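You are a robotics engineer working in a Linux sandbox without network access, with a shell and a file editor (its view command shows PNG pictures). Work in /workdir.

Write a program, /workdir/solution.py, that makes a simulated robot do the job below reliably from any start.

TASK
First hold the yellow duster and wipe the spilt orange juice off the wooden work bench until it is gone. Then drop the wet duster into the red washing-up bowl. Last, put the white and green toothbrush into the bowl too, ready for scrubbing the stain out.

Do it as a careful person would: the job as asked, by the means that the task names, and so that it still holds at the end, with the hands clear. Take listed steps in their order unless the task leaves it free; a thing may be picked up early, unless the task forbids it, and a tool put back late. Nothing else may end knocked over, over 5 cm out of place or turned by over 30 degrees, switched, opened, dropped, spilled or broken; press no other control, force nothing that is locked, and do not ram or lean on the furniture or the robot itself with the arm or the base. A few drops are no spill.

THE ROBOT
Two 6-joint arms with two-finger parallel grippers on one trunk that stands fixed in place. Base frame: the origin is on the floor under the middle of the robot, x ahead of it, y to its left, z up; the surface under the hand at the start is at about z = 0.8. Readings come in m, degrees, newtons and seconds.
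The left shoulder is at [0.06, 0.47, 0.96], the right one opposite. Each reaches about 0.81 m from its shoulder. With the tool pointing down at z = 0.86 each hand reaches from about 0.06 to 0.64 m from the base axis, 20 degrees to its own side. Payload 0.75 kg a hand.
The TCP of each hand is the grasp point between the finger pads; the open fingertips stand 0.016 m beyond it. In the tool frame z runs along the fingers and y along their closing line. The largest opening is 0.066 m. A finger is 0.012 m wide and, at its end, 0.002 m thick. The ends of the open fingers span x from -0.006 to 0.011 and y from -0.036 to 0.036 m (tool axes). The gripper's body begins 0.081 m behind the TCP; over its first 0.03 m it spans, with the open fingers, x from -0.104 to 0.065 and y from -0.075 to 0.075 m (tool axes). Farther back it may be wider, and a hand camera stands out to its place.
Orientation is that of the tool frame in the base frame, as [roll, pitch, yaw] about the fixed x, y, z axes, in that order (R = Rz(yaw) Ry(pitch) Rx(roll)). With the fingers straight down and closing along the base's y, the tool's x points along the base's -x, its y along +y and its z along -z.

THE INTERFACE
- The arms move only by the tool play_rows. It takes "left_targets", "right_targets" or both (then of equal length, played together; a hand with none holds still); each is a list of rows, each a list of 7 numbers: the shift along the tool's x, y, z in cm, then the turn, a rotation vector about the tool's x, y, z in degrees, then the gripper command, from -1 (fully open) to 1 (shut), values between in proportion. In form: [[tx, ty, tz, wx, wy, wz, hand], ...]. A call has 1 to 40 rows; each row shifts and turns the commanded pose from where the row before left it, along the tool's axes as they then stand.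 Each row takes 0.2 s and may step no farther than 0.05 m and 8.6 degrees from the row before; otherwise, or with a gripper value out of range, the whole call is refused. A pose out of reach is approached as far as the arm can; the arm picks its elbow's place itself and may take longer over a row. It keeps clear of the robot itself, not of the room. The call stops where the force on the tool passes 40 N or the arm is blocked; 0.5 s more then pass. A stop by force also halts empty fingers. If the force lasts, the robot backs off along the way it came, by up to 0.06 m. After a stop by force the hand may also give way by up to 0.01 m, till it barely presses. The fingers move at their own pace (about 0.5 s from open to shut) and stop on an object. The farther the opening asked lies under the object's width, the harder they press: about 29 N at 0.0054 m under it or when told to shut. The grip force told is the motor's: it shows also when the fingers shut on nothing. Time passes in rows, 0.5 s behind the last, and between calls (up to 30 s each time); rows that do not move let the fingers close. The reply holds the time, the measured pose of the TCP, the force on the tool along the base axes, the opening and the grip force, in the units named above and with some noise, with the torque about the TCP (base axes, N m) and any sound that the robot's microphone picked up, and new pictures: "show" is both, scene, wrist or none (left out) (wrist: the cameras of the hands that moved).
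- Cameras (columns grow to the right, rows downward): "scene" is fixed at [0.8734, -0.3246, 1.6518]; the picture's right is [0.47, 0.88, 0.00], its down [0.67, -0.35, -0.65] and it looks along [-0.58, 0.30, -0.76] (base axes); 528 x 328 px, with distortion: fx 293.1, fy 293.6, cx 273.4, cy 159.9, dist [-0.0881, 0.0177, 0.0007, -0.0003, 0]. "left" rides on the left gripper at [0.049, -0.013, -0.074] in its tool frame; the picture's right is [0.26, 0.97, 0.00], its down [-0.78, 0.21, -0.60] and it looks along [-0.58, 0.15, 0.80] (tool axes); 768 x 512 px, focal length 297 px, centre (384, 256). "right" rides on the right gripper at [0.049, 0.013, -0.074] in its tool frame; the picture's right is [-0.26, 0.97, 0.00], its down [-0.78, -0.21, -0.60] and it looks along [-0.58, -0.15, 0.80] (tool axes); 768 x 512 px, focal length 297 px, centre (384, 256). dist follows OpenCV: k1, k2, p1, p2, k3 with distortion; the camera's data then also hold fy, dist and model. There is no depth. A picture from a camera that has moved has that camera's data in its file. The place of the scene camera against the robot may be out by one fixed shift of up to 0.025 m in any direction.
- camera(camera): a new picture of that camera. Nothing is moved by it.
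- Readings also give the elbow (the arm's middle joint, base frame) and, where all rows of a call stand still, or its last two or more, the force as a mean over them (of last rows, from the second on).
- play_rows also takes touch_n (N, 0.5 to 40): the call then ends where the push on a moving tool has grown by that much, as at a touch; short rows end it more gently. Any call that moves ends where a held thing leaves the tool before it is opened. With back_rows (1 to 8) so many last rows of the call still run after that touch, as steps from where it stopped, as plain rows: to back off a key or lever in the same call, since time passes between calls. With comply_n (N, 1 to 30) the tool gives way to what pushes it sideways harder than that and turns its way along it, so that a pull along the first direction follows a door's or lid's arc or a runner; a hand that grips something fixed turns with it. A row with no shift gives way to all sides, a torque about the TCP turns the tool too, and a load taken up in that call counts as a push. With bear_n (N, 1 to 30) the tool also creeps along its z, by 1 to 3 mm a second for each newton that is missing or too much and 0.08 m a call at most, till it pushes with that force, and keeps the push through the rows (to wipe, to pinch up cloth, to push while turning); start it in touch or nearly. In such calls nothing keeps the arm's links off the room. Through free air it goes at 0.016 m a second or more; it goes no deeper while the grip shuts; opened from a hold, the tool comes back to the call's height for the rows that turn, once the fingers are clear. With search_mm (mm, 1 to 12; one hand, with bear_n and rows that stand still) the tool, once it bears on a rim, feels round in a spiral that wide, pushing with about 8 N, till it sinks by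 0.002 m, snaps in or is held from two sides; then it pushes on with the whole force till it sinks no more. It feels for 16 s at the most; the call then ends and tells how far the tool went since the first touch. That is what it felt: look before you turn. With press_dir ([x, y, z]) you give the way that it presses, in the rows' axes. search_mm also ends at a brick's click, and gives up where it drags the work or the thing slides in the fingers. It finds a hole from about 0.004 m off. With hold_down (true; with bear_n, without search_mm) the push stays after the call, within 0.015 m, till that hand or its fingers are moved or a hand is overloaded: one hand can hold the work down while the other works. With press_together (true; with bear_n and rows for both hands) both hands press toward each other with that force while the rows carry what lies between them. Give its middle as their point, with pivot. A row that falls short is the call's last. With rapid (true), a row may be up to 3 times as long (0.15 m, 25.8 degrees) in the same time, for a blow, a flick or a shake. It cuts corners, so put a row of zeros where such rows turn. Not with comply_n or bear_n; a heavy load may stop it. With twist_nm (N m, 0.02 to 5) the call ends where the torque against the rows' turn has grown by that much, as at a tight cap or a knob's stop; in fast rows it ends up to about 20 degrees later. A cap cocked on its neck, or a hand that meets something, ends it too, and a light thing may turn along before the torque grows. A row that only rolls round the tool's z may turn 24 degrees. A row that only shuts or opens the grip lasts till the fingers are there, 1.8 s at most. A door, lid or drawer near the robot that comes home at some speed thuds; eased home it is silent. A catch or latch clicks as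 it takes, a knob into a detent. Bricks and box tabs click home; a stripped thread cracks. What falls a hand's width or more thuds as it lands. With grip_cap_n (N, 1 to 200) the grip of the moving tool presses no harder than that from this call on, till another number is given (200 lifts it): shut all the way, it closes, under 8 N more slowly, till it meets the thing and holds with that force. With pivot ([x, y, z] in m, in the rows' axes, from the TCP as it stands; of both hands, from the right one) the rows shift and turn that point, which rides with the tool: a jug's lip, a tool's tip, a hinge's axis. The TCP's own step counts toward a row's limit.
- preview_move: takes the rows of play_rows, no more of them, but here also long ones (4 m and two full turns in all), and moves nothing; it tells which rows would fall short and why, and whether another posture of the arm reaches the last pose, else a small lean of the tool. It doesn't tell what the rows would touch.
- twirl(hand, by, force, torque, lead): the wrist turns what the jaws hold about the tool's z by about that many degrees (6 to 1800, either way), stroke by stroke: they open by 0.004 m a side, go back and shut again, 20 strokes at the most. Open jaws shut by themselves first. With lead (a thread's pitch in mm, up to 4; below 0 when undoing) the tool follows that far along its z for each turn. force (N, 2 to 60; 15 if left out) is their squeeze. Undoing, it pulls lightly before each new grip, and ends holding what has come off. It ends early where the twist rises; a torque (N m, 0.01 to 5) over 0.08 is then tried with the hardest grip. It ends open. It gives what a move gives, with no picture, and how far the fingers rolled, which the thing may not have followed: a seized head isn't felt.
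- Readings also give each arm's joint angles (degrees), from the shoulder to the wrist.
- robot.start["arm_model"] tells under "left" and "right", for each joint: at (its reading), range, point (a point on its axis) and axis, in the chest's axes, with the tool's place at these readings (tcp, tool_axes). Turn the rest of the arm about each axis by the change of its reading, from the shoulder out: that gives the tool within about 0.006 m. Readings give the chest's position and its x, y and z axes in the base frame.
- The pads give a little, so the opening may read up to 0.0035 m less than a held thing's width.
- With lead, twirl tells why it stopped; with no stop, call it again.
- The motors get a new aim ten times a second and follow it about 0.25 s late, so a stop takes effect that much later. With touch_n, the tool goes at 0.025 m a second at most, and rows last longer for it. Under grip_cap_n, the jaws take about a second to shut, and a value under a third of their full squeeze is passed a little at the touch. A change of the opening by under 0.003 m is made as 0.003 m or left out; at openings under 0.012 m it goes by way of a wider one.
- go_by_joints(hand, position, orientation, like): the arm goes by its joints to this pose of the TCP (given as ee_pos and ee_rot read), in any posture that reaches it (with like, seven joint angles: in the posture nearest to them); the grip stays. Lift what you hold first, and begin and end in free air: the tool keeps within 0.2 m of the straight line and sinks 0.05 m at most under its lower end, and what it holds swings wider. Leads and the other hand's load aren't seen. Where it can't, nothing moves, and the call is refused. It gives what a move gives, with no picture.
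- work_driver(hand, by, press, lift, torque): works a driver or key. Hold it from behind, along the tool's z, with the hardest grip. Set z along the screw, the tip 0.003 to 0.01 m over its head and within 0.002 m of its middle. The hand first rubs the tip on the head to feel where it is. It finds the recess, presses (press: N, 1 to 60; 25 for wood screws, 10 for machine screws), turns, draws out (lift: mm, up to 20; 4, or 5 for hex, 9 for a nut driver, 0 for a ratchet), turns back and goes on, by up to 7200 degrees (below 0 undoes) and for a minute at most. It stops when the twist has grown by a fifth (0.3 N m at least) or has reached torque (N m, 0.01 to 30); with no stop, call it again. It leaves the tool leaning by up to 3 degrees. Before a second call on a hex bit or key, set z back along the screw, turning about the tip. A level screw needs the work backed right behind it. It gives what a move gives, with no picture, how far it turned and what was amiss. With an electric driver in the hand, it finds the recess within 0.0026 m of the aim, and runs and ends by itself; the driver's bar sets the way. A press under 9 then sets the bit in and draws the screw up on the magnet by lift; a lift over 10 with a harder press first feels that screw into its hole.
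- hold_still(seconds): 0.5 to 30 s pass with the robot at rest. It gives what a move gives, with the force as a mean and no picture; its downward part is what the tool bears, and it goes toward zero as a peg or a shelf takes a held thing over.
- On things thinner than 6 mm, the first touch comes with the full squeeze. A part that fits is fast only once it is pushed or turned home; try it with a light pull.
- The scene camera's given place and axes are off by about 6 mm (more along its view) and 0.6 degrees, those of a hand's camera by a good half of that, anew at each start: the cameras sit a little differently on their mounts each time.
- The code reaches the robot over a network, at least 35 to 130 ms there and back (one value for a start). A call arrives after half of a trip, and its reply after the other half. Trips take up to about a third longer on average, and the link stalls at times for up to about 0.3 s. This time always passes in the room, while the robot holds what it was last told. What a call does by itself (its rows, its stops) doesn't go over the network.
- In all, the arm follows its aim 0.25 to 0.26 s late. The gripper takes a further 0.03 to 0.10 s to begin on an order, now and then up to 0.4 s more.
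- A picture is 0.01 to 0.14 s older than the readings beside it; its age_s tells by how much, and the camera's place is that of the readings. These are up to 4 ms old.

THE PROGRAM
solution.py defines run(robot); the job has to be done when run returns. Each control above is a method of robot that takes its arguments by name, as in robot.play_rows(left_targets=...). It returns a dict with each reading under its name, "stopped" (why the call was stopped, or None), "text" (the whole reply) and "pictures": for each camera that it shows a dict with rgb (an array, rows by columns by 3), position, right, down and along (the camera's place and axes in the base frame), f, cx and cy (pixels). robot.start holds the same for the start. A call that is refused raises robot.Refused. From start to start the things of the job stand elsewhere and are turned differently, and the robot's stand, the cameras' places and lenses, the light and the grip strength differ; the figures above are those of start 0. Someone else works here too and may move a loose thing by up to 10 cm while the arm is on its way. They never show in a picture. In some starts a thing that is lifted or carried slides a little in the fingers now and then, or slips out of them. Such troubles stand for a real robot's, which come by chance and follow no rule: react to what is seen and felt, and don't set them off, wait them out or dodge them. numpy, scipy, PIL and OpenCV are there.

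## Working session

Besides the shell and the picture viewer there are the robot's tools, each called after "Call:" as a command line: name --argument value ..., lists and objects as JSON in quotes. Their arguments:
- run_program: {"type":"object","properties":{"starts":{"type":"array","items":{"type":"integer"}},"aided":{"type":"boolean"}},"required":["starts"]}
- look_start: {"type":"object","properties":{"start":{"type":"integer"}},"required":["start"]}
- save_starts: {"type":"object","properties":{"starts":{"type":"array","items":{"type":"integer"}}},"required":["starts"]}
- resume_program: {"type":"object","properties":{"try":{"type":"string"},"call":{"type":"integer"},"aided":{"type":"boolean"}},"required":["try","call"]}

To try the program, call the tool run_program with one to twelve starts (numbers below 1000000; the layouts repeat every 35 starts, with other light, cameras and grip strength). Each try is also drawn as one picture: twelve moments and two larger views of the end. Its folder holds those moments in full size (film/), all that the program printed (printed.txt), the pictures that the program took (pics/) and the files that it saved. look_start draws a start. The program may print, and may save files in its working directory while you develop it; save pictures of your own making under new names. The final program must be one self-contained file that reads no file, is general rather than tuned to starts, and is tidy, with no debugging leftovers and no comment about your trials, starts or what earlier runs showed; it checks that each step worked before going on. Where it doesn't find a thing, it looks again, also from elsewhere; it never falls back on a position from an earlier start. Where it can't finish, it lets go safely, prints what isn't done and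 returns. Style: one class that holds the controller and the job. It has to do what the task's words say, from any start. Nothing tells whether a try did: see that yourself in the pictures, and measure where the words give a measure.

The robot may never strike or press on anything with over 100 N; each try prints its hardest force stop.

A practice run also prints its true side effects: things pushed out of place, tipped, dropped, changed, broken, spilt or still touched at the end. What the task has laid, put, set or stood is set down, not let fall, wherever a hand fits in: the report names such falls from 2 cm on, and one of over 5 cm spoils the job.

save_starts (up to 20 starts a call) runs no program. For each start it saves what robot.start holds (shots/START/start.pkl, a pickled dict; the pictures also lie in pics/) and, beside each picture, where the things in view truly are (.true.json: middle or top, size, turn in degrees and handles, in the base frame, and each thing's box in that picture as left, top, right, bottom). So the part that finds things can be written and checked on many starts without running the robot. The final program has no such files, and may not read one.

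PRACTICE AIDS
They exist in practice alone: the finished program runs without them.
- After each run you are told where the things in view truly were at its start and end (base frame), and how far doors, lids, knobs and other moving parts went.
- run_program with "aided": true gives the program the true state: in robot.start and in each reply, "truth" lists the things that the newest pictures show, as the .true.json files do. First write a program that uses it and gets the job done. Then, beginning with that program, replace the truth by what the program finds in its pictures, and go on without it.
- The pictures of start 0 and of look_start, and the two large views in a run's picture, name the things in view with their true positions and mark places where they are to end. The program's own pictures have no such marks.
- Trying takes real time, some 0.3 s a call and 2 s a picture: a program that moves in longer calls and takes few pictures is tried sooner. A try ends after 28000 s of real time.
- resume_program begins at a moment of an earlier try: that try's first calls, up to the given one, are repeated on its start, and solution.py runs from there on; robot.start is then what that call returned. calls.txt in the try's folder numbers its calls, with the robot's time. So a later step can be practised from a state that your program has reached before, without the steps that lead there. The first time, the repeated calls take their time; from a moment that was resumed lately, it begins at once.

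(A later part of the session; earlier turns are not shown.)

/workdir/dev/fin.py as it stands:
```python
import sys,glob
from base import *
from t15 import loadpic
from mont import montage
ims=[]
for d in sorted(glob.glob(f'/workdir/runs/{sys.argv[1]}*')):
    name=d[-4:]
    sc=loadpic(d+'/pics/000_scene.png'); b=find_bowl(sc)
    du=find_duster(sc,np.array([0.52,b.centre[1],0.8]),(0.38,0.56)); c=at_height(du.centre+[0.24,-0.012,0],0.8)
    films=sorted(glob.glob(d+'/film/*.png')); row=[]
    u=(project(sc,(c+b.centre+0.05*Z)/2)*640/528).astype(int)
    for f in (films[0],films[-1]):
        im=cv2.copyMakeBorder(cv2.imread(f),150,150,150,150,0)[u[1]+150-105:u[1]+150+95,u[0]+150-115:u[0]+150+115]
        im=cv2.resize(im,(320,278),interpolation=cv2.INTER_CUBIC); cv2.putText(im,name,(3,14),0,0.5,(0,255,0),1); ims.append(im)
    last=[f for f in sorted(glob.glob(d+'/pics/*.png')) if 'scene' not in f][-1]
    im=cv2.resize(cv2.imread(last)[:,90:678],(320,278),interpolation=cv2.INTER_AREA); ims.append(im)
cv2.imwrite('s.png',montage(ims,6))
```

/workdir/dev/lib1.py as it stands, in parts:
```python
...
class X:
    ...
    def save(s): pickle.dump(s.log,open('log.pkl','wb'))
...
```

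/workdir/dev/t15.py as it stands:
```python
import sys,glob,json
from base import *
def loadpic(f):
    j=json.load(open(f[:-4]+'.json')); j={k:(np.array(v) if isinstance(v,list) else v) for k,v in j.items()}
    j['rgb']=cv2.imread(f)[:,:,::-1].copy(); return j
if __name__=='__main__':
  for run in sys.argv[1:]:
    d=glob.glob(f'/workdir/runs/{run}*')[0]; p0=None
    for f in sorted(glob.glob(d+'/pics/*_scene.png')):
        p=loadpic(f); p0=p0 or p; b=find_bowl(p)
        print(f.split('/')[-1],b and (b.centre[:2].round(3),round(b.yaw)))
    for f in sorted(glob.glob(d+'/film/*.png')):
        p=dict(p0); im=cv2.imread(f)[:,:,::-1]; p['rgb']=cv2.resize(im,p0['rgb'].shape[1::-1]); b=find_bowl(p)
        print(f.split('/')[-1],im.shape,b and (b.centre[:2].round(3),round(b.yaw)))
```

Call:
run_program --starts '[1472,1475,1478,1481,1485,1488,1491,1494,1497,1500,1503,1515]'

```text
start 1472: the program ran to its end; ended at 173 s after 113 calls; force stops 0; side effects: none; picture: runs/043_start1472/film.png
truly, at the start (base frame, m): yellow duster middle [0.291, -0.093, 0.814], its own corners [[0.394, -0.061, 0.802], [0.368, -0.13, 0.81], [0.176, -0.159, 0.788], [0.276, 0.003, 0.801]], 32% lying open; washing up bowl middle [0.42, 0.17, 0.875], turned -90.0 degrees; old toothbrush middle [0.624, -0.145, 0.808], turned -96.0 degrees; clothes peg middle [0.27, 0.41, 0.805], turned -111.0 degrees; clothes peg middle [0.34, 0.406, 0.805], turned -103.0 degrees
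truly, at the end (base frame, m): yellow duster middle [0.413, 0.191, 0.824], its own corners [[0.494, 0.166, 0.841], [0.415, 0.144, 0.812], [0.385, 0.128, 0.805], [0.338, 0.254, 0.81]], 20% lying open; washing up bowl middle [0.42, 0.17, 0.875], turned -90.0 degrees; old toothbrush middle [0.447, 0.162, 0.851], turned -61.0 degrees; clothes peg middle [0.27, 0.41, 0.805], turned -111.0 degrees; clothes peg middle [0.34, 0.406, 0.805], turned -103.0 degrees; clothes peg middle [0.41, 0.402, 0.805], turned -75.0 degrees
truly, parts that move: middle bench drawer slides from 0 (shut) to 320 (open) mm: 0 at the start, 0 to 0 on the way, 0 at the end
Done: wipe up the juice
Done: drop the duster into the bowl
Done: put the toothbrush into the bowl

start 1475: the program ran to its end; ended at 189 s after 120 calls; force stops 0; side effects: none; picture: runs/043_start1475/film.png
truly, at the start (base frame, m): yellow duster middle [0.341, -0.143, 0.814], its own corners [[0.444, -0.111, 0.802], [0.418, -0.18, 0.81], [0.226, -0.209, 0.788], [0.326, -0.047, 0.801]], 32% lying open; washing up bowl middle [0.572, 0.108, 0.875], turned -179.0 degrees; old toothbrush middle [0.665, -0.256, 0.808], turned -2.0 degrees; clothes peg middle [0.32, 0.36, 0.805], turned -111.0 degrees; clothes peg middle [0.39, 0.356, 0.805], turned -103.0 degrees
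truly, at the end (base frame, m): yellow duster middle [0.57, 0.09, 0.822], its own corners [[0.613, 0.034, 0.843], [0.566, 0.091, 0.805], [0.531, 0.072, 0.807], [0.597, 0.176, 0.808]], 24% lying open; washing up bowl middle [0.572, 0.108, 0.875], turned -179.0 degrees; old toothbrush middle [0.571, 0.112, 0.851], turned -176.0 degrees; clothes peg middle [0.32, 0.36, 0.805], turned -111.0 degrees; clothes peg middle [0.39, 0.356, 0.805], turned -103.0 degrees
truly, parts that move: left bench drawer slides from 0 (shut) to 320 (open) mm: 0 at the start, 0 to 0 on the way, 0 at the end; middle bench drawer slides from 0 (shut) to 320 (open) mm: 0 at the start, 0 to 0 on the way, 0 at the end
Done: wipe up the juice
Done: drop the duster into the bowl
Setback: the toothbrush is no longer where it was seen
Done: put the toothbrush into the bowl

start 1478: the program ran to its end; ended at 175 s after 109 calls; force stops 0; side effects: none; picture: runs/043_start1478/film.png
truly, at the start (base frame, m): yellow duster middle [0.291, -0.093, 0.814], its own corners [[0.394, -0.061, 0.802], [0.368, -0.13, 0.81], [0.176, -0.159, 0.788], [0.276, 0.003, 0.801]], 32% lying open; washing up bowl middle [0.389, 0.167, 0.875], turned 4.0 degrees; old toothbrush middle [0.679, -0.168, 0.808], turned -118.0 degrees; clothes peg middle [0.34, 0.406, 0.805], turned -103.0 degrees; clothes peg middle [0.27, 0.41, 0.805], turned -111.0 degrees; clothes peg middle [0.41, 0.402, 0.805], turned -75.0 degrees
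truly, at the end (base frame, m): yellow duster middle [0.38, 0.169, 0.824], its own corners [[0.437, 0.133, 0.817], [0.391, 0.125, 0.812], [0.366, 0.09, 0.809], [0.379, 0.243, 0.807]], 22% lying open; washing up bowl middle [0.389, 0.167, 0.875], turned 5.0 degrees; old toothbrush middle [0.371, 0.17, 0.852], turned 42.0 degrees; clothes peg middle [0.27, 0.41, 0.805], turned -111.0 degrees; clothes peg middle [0.34, 0.406, 0.805], turned -103.0 degrees; clothes peg middle [0.41, 0.402, 0.805], turned -75.0 degrees
truly, parts that move: middle bench drawer slides from 0 (shut) to 320 (open) mm: 0 at the start, 0 to 0 on the way, 0 at the end
Done: wipe up the juice
Done: drop the duster into the bowl
Done: put the toothbrush into the bowl

start 1481: the program ran to its end; ended at 190 s after 127 calls; force stops 0; side effects: none; picture: runs/043_start1481/film.png
truly, at the start (base frame, m): yellow duster middle [0.341, -0.143, 0.814], its own corners [[0.444, -0.111, 0.802], [0.418, -0.18, 0.81], [0.226, -0.209, 0.788], [0.326, -0.047, 0.801]], 32% lying open; washing up bowl middle [0.47, 0.12, 0.875], turned -90.0 degrees; old toothbrush middle [0.696, -0.232, 0.808], turned 124.0 degrees; clothes peg middle [0.32, 0.36, 0.805], turned -111.0 degrees
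truly, at the end (base frame, m): yellow duster middle [0.456, 0.137, 0.822], its own corners [[0.468, 0.094, 0.837], [0.444, 0.157, 0.807], [0.39, 0.062, 0.806], [0.432, 0.217, 0.806]], 20% lying open; washing up bowl middle [0.47, 0.12, 0.875], turned -90.0 degrees; old toothbrush middle [0.445, 0.145, 0.851], turned -119.0 degrees
truly, parts that move: left bench drawer slides from 0 (shut) to 320 (open) mm: 0 at the start, 0 to 0 on the way, 0 at the end
Done: wipe up the juice
Done: drop the duster into the bowl
Setback: the toothbrush is no longer where it was seen
Done: put the toothbrush into the bowl

start 1485: the program ran to its end; ended at 223 s after 143 calls; force stops 0; side effects: none; picture: runs/043_start1485/film.png
truly, at the start (base frame, m): yellow duster middle [0.291, -0.043, 0.814], its own corners [[0.394, -0.011, 0.802], [0.368, -0.08, 0.81], [0.176, -0.109, 0.788], [0.276, 0.053, 0.801]], 32% lying open; washing up bowl middle [0.436, 0.222, 0.875], turned -5.0 degrees; old toothbrush middle [0.606, -0.082, 0.808], turned 96.0 degrees; clothes peg middle [0.27, 0.46, 0.805], turned -111.0 degrees; clothes peg middle [0.34, 0.456, 0.805], turned -103.0 degrees
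truly, at the end (base frame, m): yellow duster middle [0.388, 0.221, 0.822], its own corners [[0.43, 0.248, 0.805], [0.395, 0.188, 0.806], [0.333, 0.117, 0.822], [0.304, 0.275, 0.82]], 23% lying open; washing up bowl middle [0.436, 0.222, 0.875], turned -5.0 degrees; old toothbrush middle [0.415, 0.192, 0.852], turned 138.0 degrees
truly, parts that move: left bench drawer slides from 0 (shut) to 320 (open) mm: 0 at the start, 0 to 0 on the way, 0 at the end; middle bench drawer slides from 0 (shut) to 320 (open) mm: 0 at the start, 0 to 0 on the way, 0 at the end
Done: wipe up the juice
Done: drop the duster into the bowl
Setback: the toothbrush doesn't stick out where it should
Done: put the toothbrush into the bowl

start 1488: the program ran to its end; ended at 180 s after 123 calls; force stops 0; side effects: none; picture: runs/043_start1488/film.png
truly, at the start (base frame, m): yellow duster middle [0.291, -0.093, 0.814], its own corners [[0.394, -0.061, 0.802], [0.368, -0.13, 0.81], [0.176, -0.159, 0.788], [0.276, 0.003, 0.801]], 32% lying open; washing up bowl middle [0.409, 0.166, 0.875], turned -176.0 degrees; old toothbrush middle [0.661, -0.2, 0.808], turned 16.0 degrees; clothes peg middle [0.34, 0.406, 0.805], turned -103.0 degrees; clothes peg middle [0.27, 0.41, 0.805], turned -111.0 degrees; clothes peg middle [0.41, 0.402, 0.805], turned -75.0 degrees
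truly, at the end (base frame, m): yellow duster middle [0.4, 0.169, 0.822], its own corners [[0.429, 0.104, 0.834], [0.359, 0.182, 0.805], [0.357, 0.073, 0.805], [0.367, 0.281, 0.811]], 29% lying open; washing up bowl middle [0.409, 0.166, 0.875], turned -176.0 degrees; old toothbrush middle [0.364, 0.154, 0.851], turned 166.0 degrees; clothes peg middle [0.27, 0.41, 0.805], turned -111.0 degrees; clothes peg middle [0.34, 0.406, 0.805], turned -103.0 degrees; clothes peg middle [0.41, 0.402, 0.805], turned -75.0 degrees
truly, parts that move: middle bench drawer slides from 0 (shut) to 320 (open) mm: 0 at the start, 0 to 0 on the way, 0 at the end; left bench drawer slides from 0 (shut) to 320 (open) mm: 0 at the start, 0 to 0 on the way, 0 at the end
Done: wipe up the juice
Done: drop the duster into the bowl
Setback: the toothbrush is no longer where it was seen
Done: put the toothbrush into the bowl

start 1491: the program ran to its end; ended at 185 s after 114 calls; force stops 0; side effects: none; picture: runs/043_start1491/film.png
truly, at the start (base frame, m): yellow duster middle [0.291, -0.093, 0.814], its own corners [[0.394, -0.061, 0.802], [0.368, -0.13, 0.81], [0.176, -0.159, 0.788], [0.276, 0.003, 0.801]], 32% lying open; washing up bowl middle [0.42, 0.17, 0.875], turned -90.0 degrees; old toothbrush middle [0.504, -0.206, 0.808], turned -180.0 degrees; clothes peg middle [0.34, 0.406, 0.805], turned -103.0 degrees; clothes peg middle [0.27, 0.41, 0.805], turned -111.0 degrees; clothes peg middle [0.41, 0.402, 0.805], turned -75.0 degrees
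truly, at the end (base frame, m): yellow duster middle [0.401, 0.153, 0.822], its own corners [[0.462, 0.132, 0.811], [0.448, 0.084, 0.807], [0.35, 0.1, 0.805], [0.362, 0.238, 0.807]], 23% lying open; washing up bowl middle [0.42, 0.17, 0.875], turned -90.0 degrees; old toothbrush middle [0.435, 0.165, 0.851], turned -57.0 degrees; clothes peg middle [0.27, 0.41, 0.805], turned -111.0 degrees; clothes peg middle [0.34, 0.406, 0.805], turned -103.0 degrees; clothes peg middle [0.41, 0.402, 0.805], turned -75.0 degrees
truly, parts that move: left bench drawer slides from 0 (shut) to 320 (open) mm: 0 at the start, 0 to 0 on the way, 0 at the end
Done: wipe up the juice
Done: drop the duster into the bowl
Done: put the toothbrush into the bowl

start 1494: the program ran to its end; ended at 163 s after 108 calls; force stops 0; side effects: none; picture: runs/043_start1494/film.png
truly, at the start (base frame, m): yellow duster middle [0.341, -0.143, 0.814], its own corners [[0.444, -0.111, 0.802], [0.418, -0.18, 0.81], [0.226, -0.209, 0.788], [0.326, -0.047, 0.801]], 32% lying open; washing up bowl middle [0.495, 0.133, 0.875], turned 0.0 degrees; old toothbrush middle [0.525, -0.279, 0.808], turned -5.0 degrees; clothes peg middle [0.32, 0.36, 0.805], turned -111.0 degrees; clothes peg middle [0.39, 0.356, 0.805], turned -103.0 degrees
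truly, at the end (base frame, m): yellow duster middle [0.463, 0.134, 0.825], its own corners [[0.519, 0.165, 0.805], [0.478, 0.131, 0.807], [0.4, 0.087, 0.805], [0.405, 0.188, 0.809]], 23% lying open; washing up bowl middle [0.495, 0.133, 0.875], turned 0.0 degrees; old toothbrush middle [0.47, 0.105, 0.851], turned 170.0 degrees; clothes peg middle [0.32, 0.36, 0.805], turned -111.0 degrees; clothes peg middle [0.39, 0.356, 0.805], turned -103.0 degrees; clothes peg middle [0.46, 0.352, 0.805], turned -75.0 degrees
truly, parts that move: left bench drawer slides from 0 (shut) to 320 (open) mm: 0 at the start, 0 to 0 on the way, 0 at the end; middle bench drawer slides from 0 (shut) to 320 (open) mm: 0 at the start, 0 to 0 on the way, 0 at the end
Done: wipe up the juice
Done: drop the duster into the bowl
Done: put the toothbrush into the bowl

start 1497: the program ran to its end; ended at 167 s after 113 calls; force stops 0; side effects: none; picture: runs/043_start1497/film.png
truly, at the start (base frame, m): yellow duster middle [0.291, -0.093, 0.814], its own corners [[0.394, -0.061, 0.802], [0.368, -0.13, 0.81], [0.176, -0.159, 0.788], [0.276, 0.003, 0.801]], 32% lying open; washing up bowl middle [0.42, 0.17, 0.875], turned -90.0 degrees; old toothbrush middle [0.593, -0.179, 0.808], turned 1.0 degrees; clothes peg middle [0.27, 0.41, 0.805], turned -111.0 degrees
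truly, at the end (base frame, m): yellow duster middle [0.36, 0.181, 0.828], its own corners [[0.415, 0.236, 0.805], [0.365, 0.154, 0.805], [0.378, 0.139, 0.808], [0.326, 0.233, 0.806]], 23% lying open; washing up bowl middle [0.42, 0.17, 0.875], turned -90.0 degrees; old toothbrush middle [0.409, 0.165, 0.851], turned 69.0 degrees
truly, parts that move: left bench drawer slides from 0 (shut) to 320 (open) mm: 0 at the start, 0 to 0 on the way, 0 at the end; middle bench drawer slides from 0 (shut) to 320 (open) mm: 0 at the start, 0 to 0 on the way, 0 at the end
Done: wipe up the juice
Done: drop the duster into the bowl
Done: put the toothbrush into the bowl

start 1500: the program ran to its end; ended at 184 s after 117 calls; force stops 0; side effects: none; picture: runs/043_start1500/film.png
truly, at the start (base frame, m): yellow duster middle [0.291, -0.093, 0.814], its own corners [[0.394, -0.061, 0.802], [0.368, -0.13, 0.81], [0.176, -0.159, 0.788], [0.276, 0.003, 0.801]], 32% lying open; washing up bowl middle [0.42, 0.17, 0.875], turned -90.0 degrees; old toothbrush middle [0.628, -0.107, 0.808], turned 66.0 degrees; clothes peg middle [0.34, 0.406, 0.805], turned -103.0 degrees; clothes peg middle [0.27, 0.41, 0.805], turned -111.0 degrees; clothes peg middle [0.41, 0.402, 0.805], turned -75.0 degrees
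truly, at the end (base frame, m): yellow duster middle [0.428, 0.168, 0.822], its own corners [[0.482, 0.153, 0.805], [0.443, 0.152, 0.805], [0.416, 0.143, 0.805], [0.365, 0.268, 0.813]], 27% lying open; washing up bowl middle [0.42, 0.17, 0.875], turned -90.0 degrees; old toothbrush middle [0.432, 0.173, 0.85], turned 119.0 degrees; clothes peg middle [0.27, 0.41, 0.805], turned -111.0 degrees; clothes peg middle [0.34, 0.406, 0.805], turned -103.0 degrees; clothes peg middle [0.41, 0.402, 0.805], turned -75.0 degrees
truly, parts that move: middle bench drawer slides from 0 (shut) to 320 (open) mm: 0 at the start, 0 to 0 on the way, 0 at the end
Done: wipe up the juice
Done: drop the duster into the bowl
Done: put the toothbrush into the bowl

start 1503: the program ran to its end; ended at 173 s after 110 calls; force stops 0; side effects: none; picture: runs/043_start1503/film.png
truly, at the start (base frame, m): yellow duster middle [0.291, -0.093, 0.814], its own corners [[0.394, -0.061, 0.802], [0.368, -0.13, 0.81], [0.176, -0.159, 0.788], [0.276, 0.003, 0.801]], 32% lying open; washing up bowl middle [0.42, 0.17, 0.875], turned -90.0 degrees; old toothbrush middle [0.634, -0.139, 0.808], turned 75.0 degrees; clothes peg middle [0.27, 0.41, 0.805], turned -111.0 degrees
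truly, at the end (base frame, m): yellow duster middle [0.412, 0.172, 0.825], its own corners [[0.451, 0.127, 0.815], [0.379, 0.18, 0.806], [0.366, 0.082, 0.805], [0.362, 0.265, 0.805]], 22% lying open; washing up bowl middle [0.42, 0.17, 0.875], turned -90.0 degrees; old toothbrush middle [0.44, 0.153, 0.851], turned 120.0 degrees
truly, parts that move: left bench drawer slides from 0 (shut) to 320 (open) mm: 0 at the start, 0 to 0 on the way, 0 at the end; middle bench drawer slides from 0 (shut) to 320 (open) mm: 0 at the start, 0 to 0 on the way, 0 at the end
Done: wipe up the juice
Done: drop the duster into the bowl
Done: put the toothbrush into the bowl

start 1515: the program ran to its end; ended at 191 s after 123 calls; force stops 1, the hardest at 40 N; side effects: none; picture: runs/043_start1515/film.png
truly, at the start (base frame, m): yellow duster middle [0.341, -0.143, 0.814], its own corners [[0.444, -0.111, 0.802], [0.418, -0.18, 0.81], [0.226, -0.209, 0.788], [0.326, -0.047, 0.801]], 32% lying open; washing up bowl middle [0.47, 0.12, 0.875], turned -90.0 degrees; old toothbrush middle [0.679, -0.233, 0.808], turned 169.0 degrees; clothes peg middle [0.32, 0.36, 0.805], turned -111.0 degrees; clothes peg middle [0.39, 0.356, 0.805], turned -103.0 degrees
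truly, at the end (base frame, m): yellow duster middle [0.467, 0.121, 0.821], its own corners [[0.537, 0.116, 0.814], [0.486, 0.094, 0.81], [0.418, 0.084, 0.805], [0.453, 0.182, 0.809]], 21% lying open; washing up bowl middle [0.47, 0.12, 0.875], turned -90.0 degrees; old toothbrush middle [0.504, 0.13, 0.852], turned -59.0 degrees; clothes peg middle [0.32, 0.36, 0.805], turned -111.0 degrees
truly, parts that move: left bench drawer slides from 0 (shut) to 320 (open) mm: 0 at the start, 0 to 0 on the way, 0 at the end; middle bench drawer slides from 0 (shut) to 320 (open) mm: 0 at the start, 0 to 0 on the way, 0 at the end
Done: wipe up the juice
Done: drop the duster into the bowl
Setback: the toothbrush is no longer where it was seen
Done: put the toothbrush into the bowl
```

```bash
cd /workdir/dev; python fin.py 043; cp s.png s1.png; python t41.py 043; cp s.png s2.png; python - <<'EOF'
import cv2,numpy as np
a,b=cv2.imread('s1.png'),cv2.imread('s2.png'); b=cv2.resize(b,(a.shape[1],int(b.shape[0]*a.shape[1]/b.shape[1])))
cv2.imwrite('s.png',cv2.resize(np.vstack([a,b]),None,fx=0.85,fy=0.85,interpolation=cv2.INTER_AREA))
EOF
```

```text
(no output)
```

View /workdir/dev/s.png

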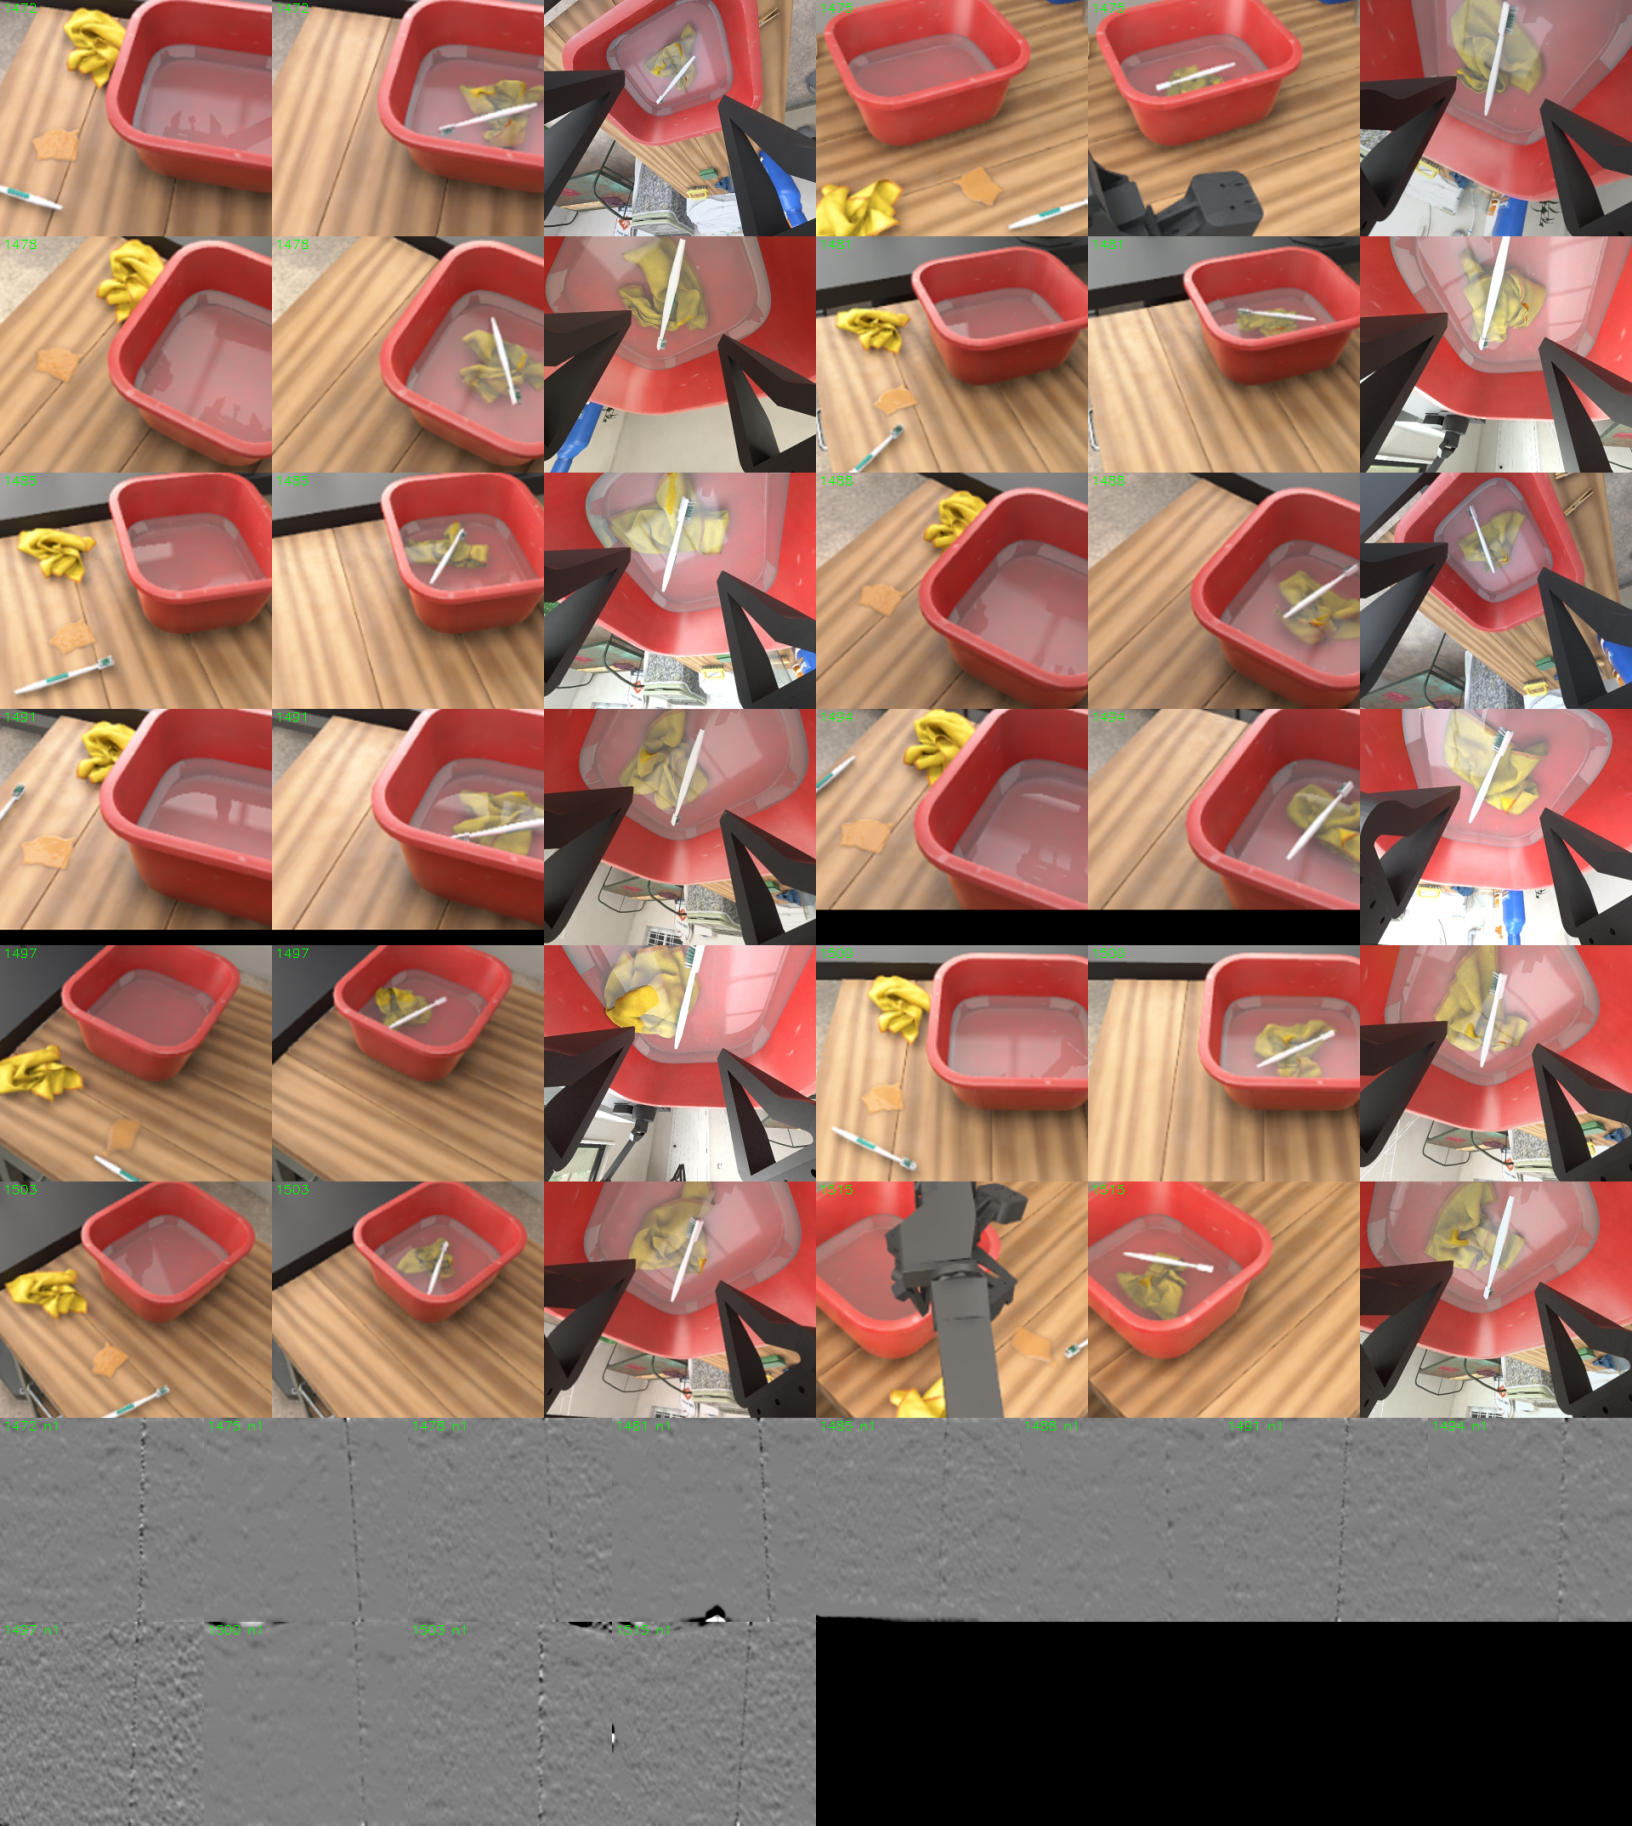

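```bash
cd /workdir; python - <<'EOF'
from PIL import Image
import glob
fs=[f for f in sorted(glob.glob('/workdir/runs/043_start1485/pics/*_left.png'))][1:5]; print(fs)
m=Image.new('RGB',(1536,1024))
for i,f in enumerate(fs): m.paste(Image.open(f).convert('RGB'),(768*(i%2),512*(i//2)))
m.resize((1200,800)).save('/workdir/dev/s.png')
EOF
```

```text
['/workdir/runs/043_start1485/pics/100_left.png', '/workdir/runs/043_start1485/pics/102_left.png', '/workdir/runs/043_start1485/pics/140_left.png', '/workdir/runs/043_start1485/pics/142_left.png']
```

View /workdir/dev/s.png

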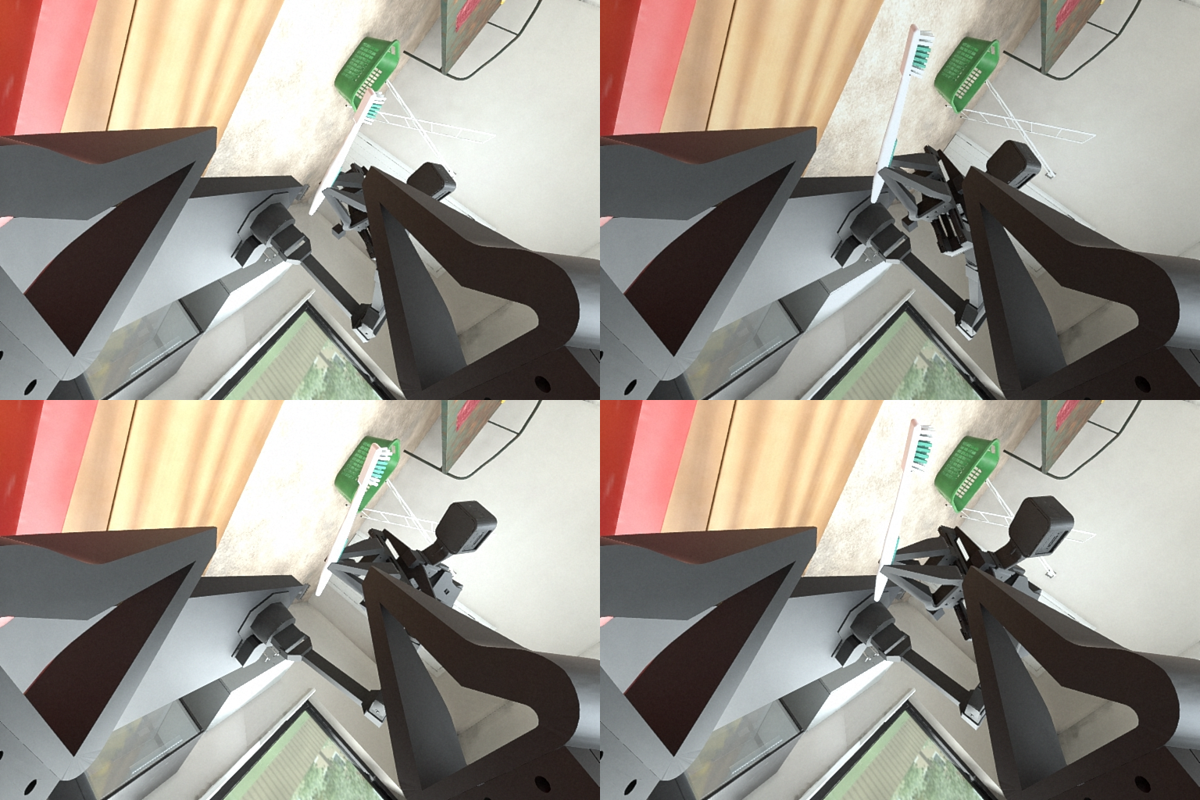

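Call:
run_program --starts '[1505,1506,1509,1511,1517,1519,1522,1525,1527,1530,1533,1536]'

```text
start 1505: the program ran to its end; ended at 139 s after 94 calls; force stops 0; side effects: none; picture: runs/044_start1505/film.png
truly, at the start (base frame, m): yellow duster middle [0.291, -0.143, 0.814], its own corners [[0.394, -0.111, 0.802], [0.368, -0.18, 0.81], [0.176, -0.209, 0.788], [0.276, -0.047, 0.801]], 32% lying open; washing up bowl middle [0.36, 0.116, 0.875], turned -177.0 degrees; old toothbrush middle [0.536, -0.24, 0.808], turned -11.0 degrees; clothes peg middle [0.27, 0.36, 0.805], turned -111.0 degrees; clothes peg middle [0.34, 0.356, 0.805], turned -103.0 degrees
truly, at the end (base frame, m): yellow duster middle [0.365, 0.115, 0.823], its own corners [[0.376, 0.09, 0.805], [0.345, 0.113, 0.805], [0.344, 0.044, 0.807], [0.353, 0.216, 0.823]], 21% lying open; washing up bowl middle [0.36, 0.116, 0.875], turned -177.0 degrees; old toothbrush middle [0.333, 0.091, 0.853], turned -4.0 degrees; clothes peg middle [0.27, 0.36, 0.805], turned -111.0 degrees; clothes peg middle [0.34, 0.356, 0.805], turned -103.0 degrees; clothes peg middle [0.41, 0.352, 0.805], turned -75.0 degrees
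truly, parts that move: left bench drawer slides from 0 (shut) to 320 (open) mm: 0 at the start, 0 to 0 on the way, 0 at the end; middle bench drawer slides from 0 (shut) to 320 (open) mm: 0 at the start, 0 to 0 on the way, 0 at the end
Done: wipe up the juice
Done: drop the duster into the bowl
Done: put the toothbrush into the bowl

start 1506: the program ran to its end; ended at 171 s after 113 calls; force stops 0; side effects: none; picture: runs/044_start1506/film.png
truly, at the start (base frame, m): yellow duster middle [0.291, -0.093, 0.814], its own corners [[0.394, -0.061, 0.802], [0.368, -0.13, 0.81], [0.176, -0.159, 0.788], [0.276, 0.003, 0.801]], 32% lying open; washing up bowl middle [0.368, 0.185, 0.875], turned 3.0 degrees; old toothbrush middle [0.649, -0.194, 0.808], turned 167.0 degrees
truly, at the end (base frame, m): washing up bowl middle [0.368, 0.185, 0.875], turned 3.0 degrees; old toothbrush middle [0.358, 0.214, 0.851], turned 44.0 degrees
truly, parts that move: left bench drawer slides from 0 (shut) to 320 (open) mm: 0 at the start, 0 to 0 on the way, 0 at the end; middle bench drawer slides from 0 (shut) to 320 (open) mm: 0 at the start, 0 to 0 on the way, 0 at the end
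Done: wipe up the juice
Done: drop the duster into the bowl
Done: put the toothbrush into the bowl

start 1509: the program ran to its end; ended at 181 s after 109 calls; force stops 0; side effects: none; picture: runs/044_start1509/film.png
truly, at the start (base frame, m): yellow duster middle [0.291, -0.143, 0.814], its own corners [[0.394, -0.111, 0.802], [0.368, -0.18, 0.81], [0.176, -0.209, 0.788], [0.276, -0.047, 0.801]], 32% lying open; washing up bowl middle [0.42, 0.12, 0.875], turned -90.0 degrees; old toothbrush middle [0.676, -0.226, 0.808], turned -137.0 degrees; clothes peg middle [0.27, 0.36, 0.805], turned -111.0 degrees
truly, at the end (base frame, m): yellow duster middle [0.42, 0.148, 0.824], its own corners [[0.448, 0.23, 0.807], [0.445, 0.162, 0.805], [0.373, 0.089, 0.805], [0.328, 0.172, 0.808]], 22% lying open; washing up bowl middle [0.42, 0.12, 0.875], turned -90.0 degrees; old toothbrush middle [0.439, 0.136, 0.851], turned -66.0 degrees
truly, parts that move: middle bench drawer slides from 0 (shut) to 320 (open) mm: 0 at the start, 0 to 0 on the way, 0 at the end; left bench drawer slides from 0 (shut) to 320 (open) mm: 0 at the start, 0 to 0 on the way, 0 at the end
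Done: wipe up the juice
Done: drop the duster into the bowl
Done: put the toothbrush into the bowl

start 1511: the program ran to its end; ended at 227 s after 151 calls; force stops 0; side effects: none; picture: runs/044_start1511/film.png
truly, at the start (base frame, m): yellow duster middle [0.341, -0.093, 0.814], its own corners [[0.444, -0.061, 0.802], [0.418, -0.13, 0.81], [0.226, -0.159, 0.788], [0.326, 0.003, 0.801]], 32% lying open; washing up bowl middle [0.476, 0.184, 0.875], turned 1.0 degrees; old toothbrush middle [0.677, -0.163, 0.808], turned -83.0 degrees; clothes peg middle [0.32, 0.41, 0.805], turned -111.0 degrees
truly, at the end (base frame, m): yellow duster middle [0.479, 0.142, 0.825], its own corners [[0.528, 0.118, 0.812], [0.468, 0.159, 0.805], [0.412, 0.063, 0.812], [0.471, 0.219, 0.806]], 21% lying open; washing up bowl middle [0.476, 0.184, 0.875], turned 1.0 degrees; old toothbrush middle [0.463, 0.19, 0.851], turned 33.0 degrees; clothes peg middle [0.32, 0.41, 0.805], turned -111.0 degrees; clothes peg middle [0.39, 0.406, 0.805], turned -103.0 degrees; clothes peg middle [0.46, 0.402, 0.805], turned -75.0 degrees
truly, parts that move: middle bench drawer slides from 0 (shut) to 320 (open) mm: 0 at the start, 0 to 0 on the way, 0 at the end; left bench drawer slides from 0 (shut) to 320 (open) mm: 0 at the start, 0 to 0 on the way, 0 at the end
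Done: wipe up the juice
Done: drop the duster into the bowl
Setback: the toothbrush is no longer where it was seen
Done: put the toothbrush into the bowl

start 1517: the program ran to its end; ended at 178 s after 115 calls; force stops 0; side effects: none; picture: runs/044_start1517/film.png
truly, at the start (base frame, m): yellow duster middle [0.291, -0.143, 0.814], its own corners [[0.394, -0.111, 0.802], [0.368, -0.18, 0.81], [0.176, -0.209, 0.788], [0.276, -0.047, 0.801]], 32% lying open; washing up bowl middle [0.42, 0.12, 0.875], turned -90.0 degrees; old toothbrush middle [0.653, -0.217, 0.808], turned 75.0 degrees; clothes peg middle [0.27, 0.36, 0.805], turned -111.0 degrees
truly, at the end (base frame, m): yellow duster middle [0.412, 0.175, 0.825], its own corners [[0.454, 0.232, 0.808], [0.465, 0.133, 0.806], [0.376, 0.116, 0.805], [0.336, 0.162, 0.805]], 24% lying open; washing up bowl middle [0.42, 0.12, 0.875], turned -90.0 degrees; old toothbrush middle [0.407, 0.132, 0.851], turned 61.0 degrees
truly, parts that move: left bench drawer slides from 0 (shut) to 320 (open) mm: 0 at the start, 0 to 0 on the way, 0 at the end; middle bench drawer slides from 0 (shut) to 320 (open) mm: 0 at the start, 0 to 0 on the way, 0 at the end
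Done: wipe up the juice
Done: drop the duster into the bowl
Done: put the toothbrush into the bowl

start 1519: the program ran to its end; ended at 165 s after 109 calls; force stops 0; side effects: none; picture: runs/044_start1519/film.png
truly, at the start (base frame, m): yellow duster middle [0.291, -0.143, 0.814], its own corners [[0.394, -0.111, 0.802], [0.368, -0.18, 0.81], [0.176, -0.209, 0.788], [0.276, -0.047, 0.801]], 32% lying open; washing up bowl middle [0.374, 0.12, 0.875], turned 3.0 degrees; old toothbrush middle [0.572, -0.264, 0.808], turned -169.0 degrees; clothes peg middle [0.27, 0.36, 0.805], turned -111.0 degrees; clothes peg middle [0.34, 0.356, 0.805], turned -103.0 degrees; clothes peg middle [0.41, 0.352, 0.805], turned -75.0 degrees
truly, at the end (base frame, m): yellow duster middle [0.36, 0.143, 0.824], its own corners [[0.409, 0.086, 0.835], [0.323, 0.143, 0.807], [0.301, 0.053, 0.809], [0.324, 0.238, 0.818]], 28% lying open; washing up bowl middle [0.374, 0.12, 0.875], turned 3.0 degrees; old toothbrush middle [0.351, 0.12, 0.85], turned 47.0 degrees; clothes peg middle [0.27, 0.36, 0.805], turned -111.0 degrees; clothes peg middle [0.34, 0.356, 0.805], turned -103.0 degrees; clothes peg middle [0.41, 0.352, 0.805], turned -75.0 degrees
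truly, parts that move: left bench drawer slides from 0 (shut) to 320 (open) mm: 0 at the start, 0 to 0 on the way, 0 at the end; middle bench drawer slides from 0 (shut) to 320 (open) mm: 0 at the start, 0 to 0 on the way, 0 at the end
Done: wipe up the juice
Done: drop the duster into the bowl
Done: put the toothbrush into the bowl

start 1522: the program ran to its end; ended at 171 s after 110 calls; force stops 1, the hardest at 40 N; side effects: none; picture: runs/044_start1522/film.png
truly, at the start (base frame, m): yellow duster middle [0.291, -0.143, 0.814], its own corners [[0.394, -0.111, 0.802], [0.368, -0.18, 0.81], [0.176, -0.209, 0.788], [0.276, -0.047, 0.801]], 32% lying open; washing up bowl middle [0.42, 0.12, 0.875], turned -90.0 degrees; old toothbrush middle [0.637, -0.265, 0.808], turned -29.0 degrees; clothes peg middle [0.27, 0.36, 0.805], turned -111.0 degrees
truly, at the end (base frame, m): yellow duster middle [0.417, 0.131, 0.821], its own corners [[0.434, 0.079, 0.832], [0.373, 0.141, 0.806], [0.382, 0.031, 0.805], [0.389, 0.228, 0.814]], 24% lying open; washing up bowl middle [0.42, 0.12, 0.875], turned -90.0 degrees; old toothbrush middle [0.393, 0.137, 0.852], turned 56.0 degrees
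truly, parts that move: left bench drawer slides from 0 (shut) to 320 (open) mm: 0 at the start, 0 to 0 on the way, 0 at the end; middle bench drawer slides from 0 (shut) to 320 (open) mm: 0 at the start, 0 to 0 on the way, 0 at the end
Done: wipe up the juice
Done: drop the duster into the bowl
Done: put the toothbrush into the bowl

start 1525: the program ran to its end; ended at 141 s after 96 calls; force stops 0; side effects: none; picture: runs/044_start1525/film.png
truly, at the start (base frame, m): yellow duster middle [0.291, -0.193, 0.814], its own corners [[0.394, -0.161, 0.802], [0.368, -0.23, 0.81], [0.176, -0.259, 0.788], [0.276, -0.097, 0.801]], 32% lying open; washing up bowl middle [0.462, 0.06, 0.875], turned 2.0 degrees; old toothbrush middle [0.467, -0.333, 0.808], turned 9.0 degrees; clothes peg middle [0.27, 0.31, 0.805], turned -111.0 degrees; clothes peg middle [0.34, 0.306, 0.805], turned -103.0 degrees; clothes peg middle [0.41, 0.302, 0.805], turned -75.0 degrees
truly, at the end (base frame, m): yellow duster middle [0.454, 0.081, 0.826], its own corners [[0.447, 0.111, 0.805], [0.432, 0.07, 0.805], [0.391, -0.01, 0.814], [0.391, 0.145, 0.83]], 19% lying open; washing up bowl middle [0.462, 0.06, 0.875], turned 2.0 degrees; old toothbrush middle [0.427, 0.041, 0.851], turned -12.0 degrees; clothes peg middle [0.27, 0.31, 0.805], turned -111.0 degrees; clothes peg middle [0.34, 0.306, 0.805], turned -103.0 degrees; clothes peg middle [0.41, 0.302, 0.805], turned -75.0 degrees
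truly, parts that move: left bench drawer slides from 0 (shut) to 320 (open) mm: 0 at the start, 0 to 0 on the way, 0 at the end; middle bench drawer slides from 0 (shut) to 320 (open) mm: 0 at the start, 0 to 0 on the way, 0 at the end
Done: wipe up the juice
Done: drop the duster into the bowl
Done: put the toothbrush into the bowl

start 1527: the program ran to its end; ended at 174 s after 114 calls; force stops 1, the hardest at 40 N; side effects: none; picture: runs/044_start1527/film.png
truly, at the start (base frame, m): yellow duster middle [0.341, -0.143, 0.814], its own corners [[0.444, -0.111, 0.802], [0.418, -0.18, 0.81], [0.226, -0.209, 0.788], [0.326, -0.047, 0.801]], 32% lying open; washing up bowl middle [0.575, 0.13, 0.875], turned -177.0 degrees; old toothbrush middle [0.703, -0.246, 0.808], turned -127.0 degrees; clothes peg middle [0.32, 0.36, 0.805], turned -111.0 degrees; clothes peg middle [0.39, 0.356, 0.805], turned -103.0 degrees
truly, at the end (base frame, m): yellow duster middle [0.566, 0.09, 0.823], its own corners [[0.593, 0.035, 0.825], [0.541, 0.079, 0.806], [0.517, 0.009, 0.805], [0.575, 0.185, 0.807]], 27% lying open; washing up bowl middle [0.575, 0.13, 0.875], turned -177.0 degrees; old toothbrush middle [0.563, 0.09, 0.852], turned -13.0 degrees; clothes peg middle [0.46, 0.352, 0.805], turned -75.0 degrees
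truly, parts that move: middle bench drawer slides from 0 (shut) to 320 (open) mm: 0 at the start, 0 to 0 on the way, 0 at the end; left bench drawer slides from 0 (shut) to 320 (open) mm: 0 at the start, 0 to 0 on the way, 0 at the end
Done: wipe up the juice
Done: drop the duster into the bowl
Done: put the toothbrush into the bowl

start 1530: the program ran to its end; ended at 167 s after 97 calls; force stops 0; side effects: none; picture: runs/044_start1530/film.png
truly, at the start (base frame, m): yellow duster middle [0.291, 0.507, 0.814], its own corners [[0.394, 0.539, 0.802], [0.368, 0.47, 0.81], [0.176, 0.441, 0.788], [0.276, 0.603, 0.801]], 32% lying open; washing up bowl middle [0.42, 0.77, 0.875], turned -90.0 degrees; old toothbrush middle [0.634, 0.498, 0.808], turned -75.0 degrees
truly, at the end (base frame, m): yellow duster middle [0.409, 0.762, 0.821], its own corners [[0.424, 0.794, 0.815], [0.422, 0.779, 0.806], [0.381, 0.656, 0.805], [0.359, 0.803, 0.805]], 23% lying open; washing up bowl middle [0.42, 0.77, 0.875], turned -90.0 degrees; old toothbrush middle [0.409, 0.753, 0.851], turned 128.0 degrees
truly, parts that move: left bench drawer slides from 0 (shut) to 320 (open) mm: 0 at the start, 0 to 0 on the way, 0 at the end; middle bench drawer slides from 0 (shut) to 320 (open) mm: 0 at the start, 0 to 0 on the way, 0 at the end
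Done: wipe up the juice
Done: drop the duster into the bowl
Done: put the toothbrush into the bowl

start 1533: the program ran to its end; ended at 175 s after 111 calls; force stops 0; side effects: none; picture: runs/044_start1533/film.png
truly, at the start (base frame, m): yellow duster middle [0.291, -0.093, 0.814], its own corners [[0.394, -0.061, 0.802], [0.368, -0.13, 0.81], [0.176, -0.159, 0.788], [0.276, 0.003, 0.801]], 32% lying open; washing up bowl middle [0.426, 0.182, 0.875], turned -1.0 degrees; old toothbrush middle [0.646, -0.181, 0.808], turned -80.0 degrees; clothes peg middle [0.27, 0.41, 0.805], turned -111.0 degrees
truly, at the end (base frame, m): yellow duster middle [0.436, 0.163, 0.825], its own corners [[0.47, 0.106, 0.814], [0.411, 0.1, 0.805], [0.374, 0.069, 0.817], [0.435, 0.26, 0.808]], 27% lying open; washing up bowl middle [0.426, 0.182, 0.875], turned -1.0 degrees; old toothbrush middle [0.419, 0.144, 0.851], turned -38.0 degrees
truly, parts that move: left bench drawer slides from 0 (shut) to 320 (open) mm: 0 at the start, 0 to 0 on the way, 0 at the end; middle bench drawer slides from 0 (shut) to 320 (open) mm: 0 at the start, 0 to 0 on the way, 0 at the end
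Done: wipe up the juice
Done: drop the duster into the bowl
Done: put the toothbrush into the bowl

start 1536: the program ran to its end; ended at 197 s after 133 calls; force stops 0; side effects: none; picture: runs/044_start1536/film.png
truly, at the start (base frame, m): yellow duster middle [0.291, -0.193, 0.814], its own corners [[0.394, -0.161, 0.802], [0.368, -0.23, 0.81], [0.176, -0.259, 0.788], [0.276, -0.097, 0.801]], 32% lying open; washing up bowl middle [0.42, 0.07, 0.875], turned -90.0 degrees; old toothbrush middle [0.658, -0.225, 0.808], turned -105.0 degrees; clothes peg middle [0.27, 0.31, 0.805], turned -111.0 degrees
truly, at the end (base frame, m): yellow duster middle [0.418, 0.051, 0.821], its own corners [[0.491, 0.083, 0.81], [0.407, -0.01, 0.805], [0.407, -0.057, 0.808], [0.356, 0.151, 0.808]], 30% lying open; washing up bowl middle [0.42, 0.07, 0.875], turned -90.0 degrees; old toothbrush middle [0.42, 0.031, 0.851], turned -116.0 degrees; clothes peg middle [0.27, 0.31, 0.805], turned -111.0 degrees
truly, parts that move: left bench drawer slides from 0 (shut) to 320 (open) mm: 0 at the start, 0 to 0 on the way, 0 at the end; middle bench drawer slides from 0 (shut) to 320 (open) mm: 0 at the start, 0 to 0 on the way, 0 at the end
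Done: wipe up the juice
Done: drop the duster into the bowl
Setback: the toothbrush is no longer where it was seen
Done: put the toothbrush into the bowl
```

```bash
cd /workdir/dev; python fin.py 044; cp s.png s1.png; python t41.py 044; cp s.png s2.png; python - <<'EOF'
import cv2,numpy as np
a,b=cv2.imread('s1.png'),cv2.imread('s2.png'); b=cv2.resize(b,(a.shape[1],int(b.shape[0]*a.shape[1]/b.shape[1])))
cv2.imwrite('s.png',cv2.resize(np.vstack([a,b]),None,fx=0.85,fy=0.85,interpolation=cv2.INTER_AREA))
EOF
md5sum ../solution.py final_v8.py ../runs/044_start1536/solution.py; python -m pyflakes ../solution.py; grep -n "#" ../solution.py | cut -c1-150; grep -c "^class " ../solution.py
```

```text
23b9a834150fbfbd8cb0861923cf3a38  ../solution.py
23b9a834150fbfbd8cb0861923cf3a38  final_v8.py
23b9a834150fbfbd8cb0861923cf3a38  ../runs/044_start1536/solution.py
15:# The things of the job (m). Outlines are half length, half width and corner radius.
23:# The robot (m, degrees). PAD, SIGHT and a held thing's points are in the tool frame.
30:EASY = 2.0      # the cost up to which a pose counts as well within reach and clear of the bowl
39:# ---------------------------------------------------------------- geometry
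78:# ------------------------------------------------------------------ vision
188:        red |= part & (part.sum() > 80)     # specks and thin streaks are reflections on other things
206:        gap = misfit(pose)      # an arm often hides a part of the bowl; a reflection seldom adds to it
318:    bench = hull(despeckle(wood, 1))        # the floor beyond its edge may be as pale as the handle
368:    changed *= 0.6 + 0.4 * ramp(np.minimum(before, after)[..., 1], 70, 110)     # the dark hand moves as well
380:    trust = [1.0, 1.0, 0.5]     # the distance from the camera shows only roughly
411:# -------------------------------------------------------------------- arms
529:# ----------------------------------------------------------------- the job
545:        self.hand = None                        # the hand that works on the bench
547:        self.grasp = {}                         # how a hand holds the toothbrush
548:        self.vacated = None                     # the place that the toothbrush last seemed to have left
549:        self.rewipes = self.handovers = 0       # how many have been begun
553:    # readings
579:    # moves
657:    # planning
706:    # finding things
806:        # Glare on the juice hides a part of it, and another part from another side.
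821:    # the duster
932:                # A colourless mark that withstands three more wipes belongs to the wood.
998:    # the toothbrush
1019:                return brush, tip       # it has been found there again, so this look misleads
1038:        if abs(grasp.skew) < 10 and abs(grasp.roll) <= 10:      # else a finger hides most of it
1044:        for _ in range(8):                                      # a finger may catch on the bench's edge
1176:        if shift is None and self.handovers == 1:       # once it has been taken afresh, the readings will do
1222:        if self.handovers and self.hand in self.grasp:  # it wasn't taken over, so the hold is in doubt
1244:    # the whole
2
python3.13: No module named pyflakes
```

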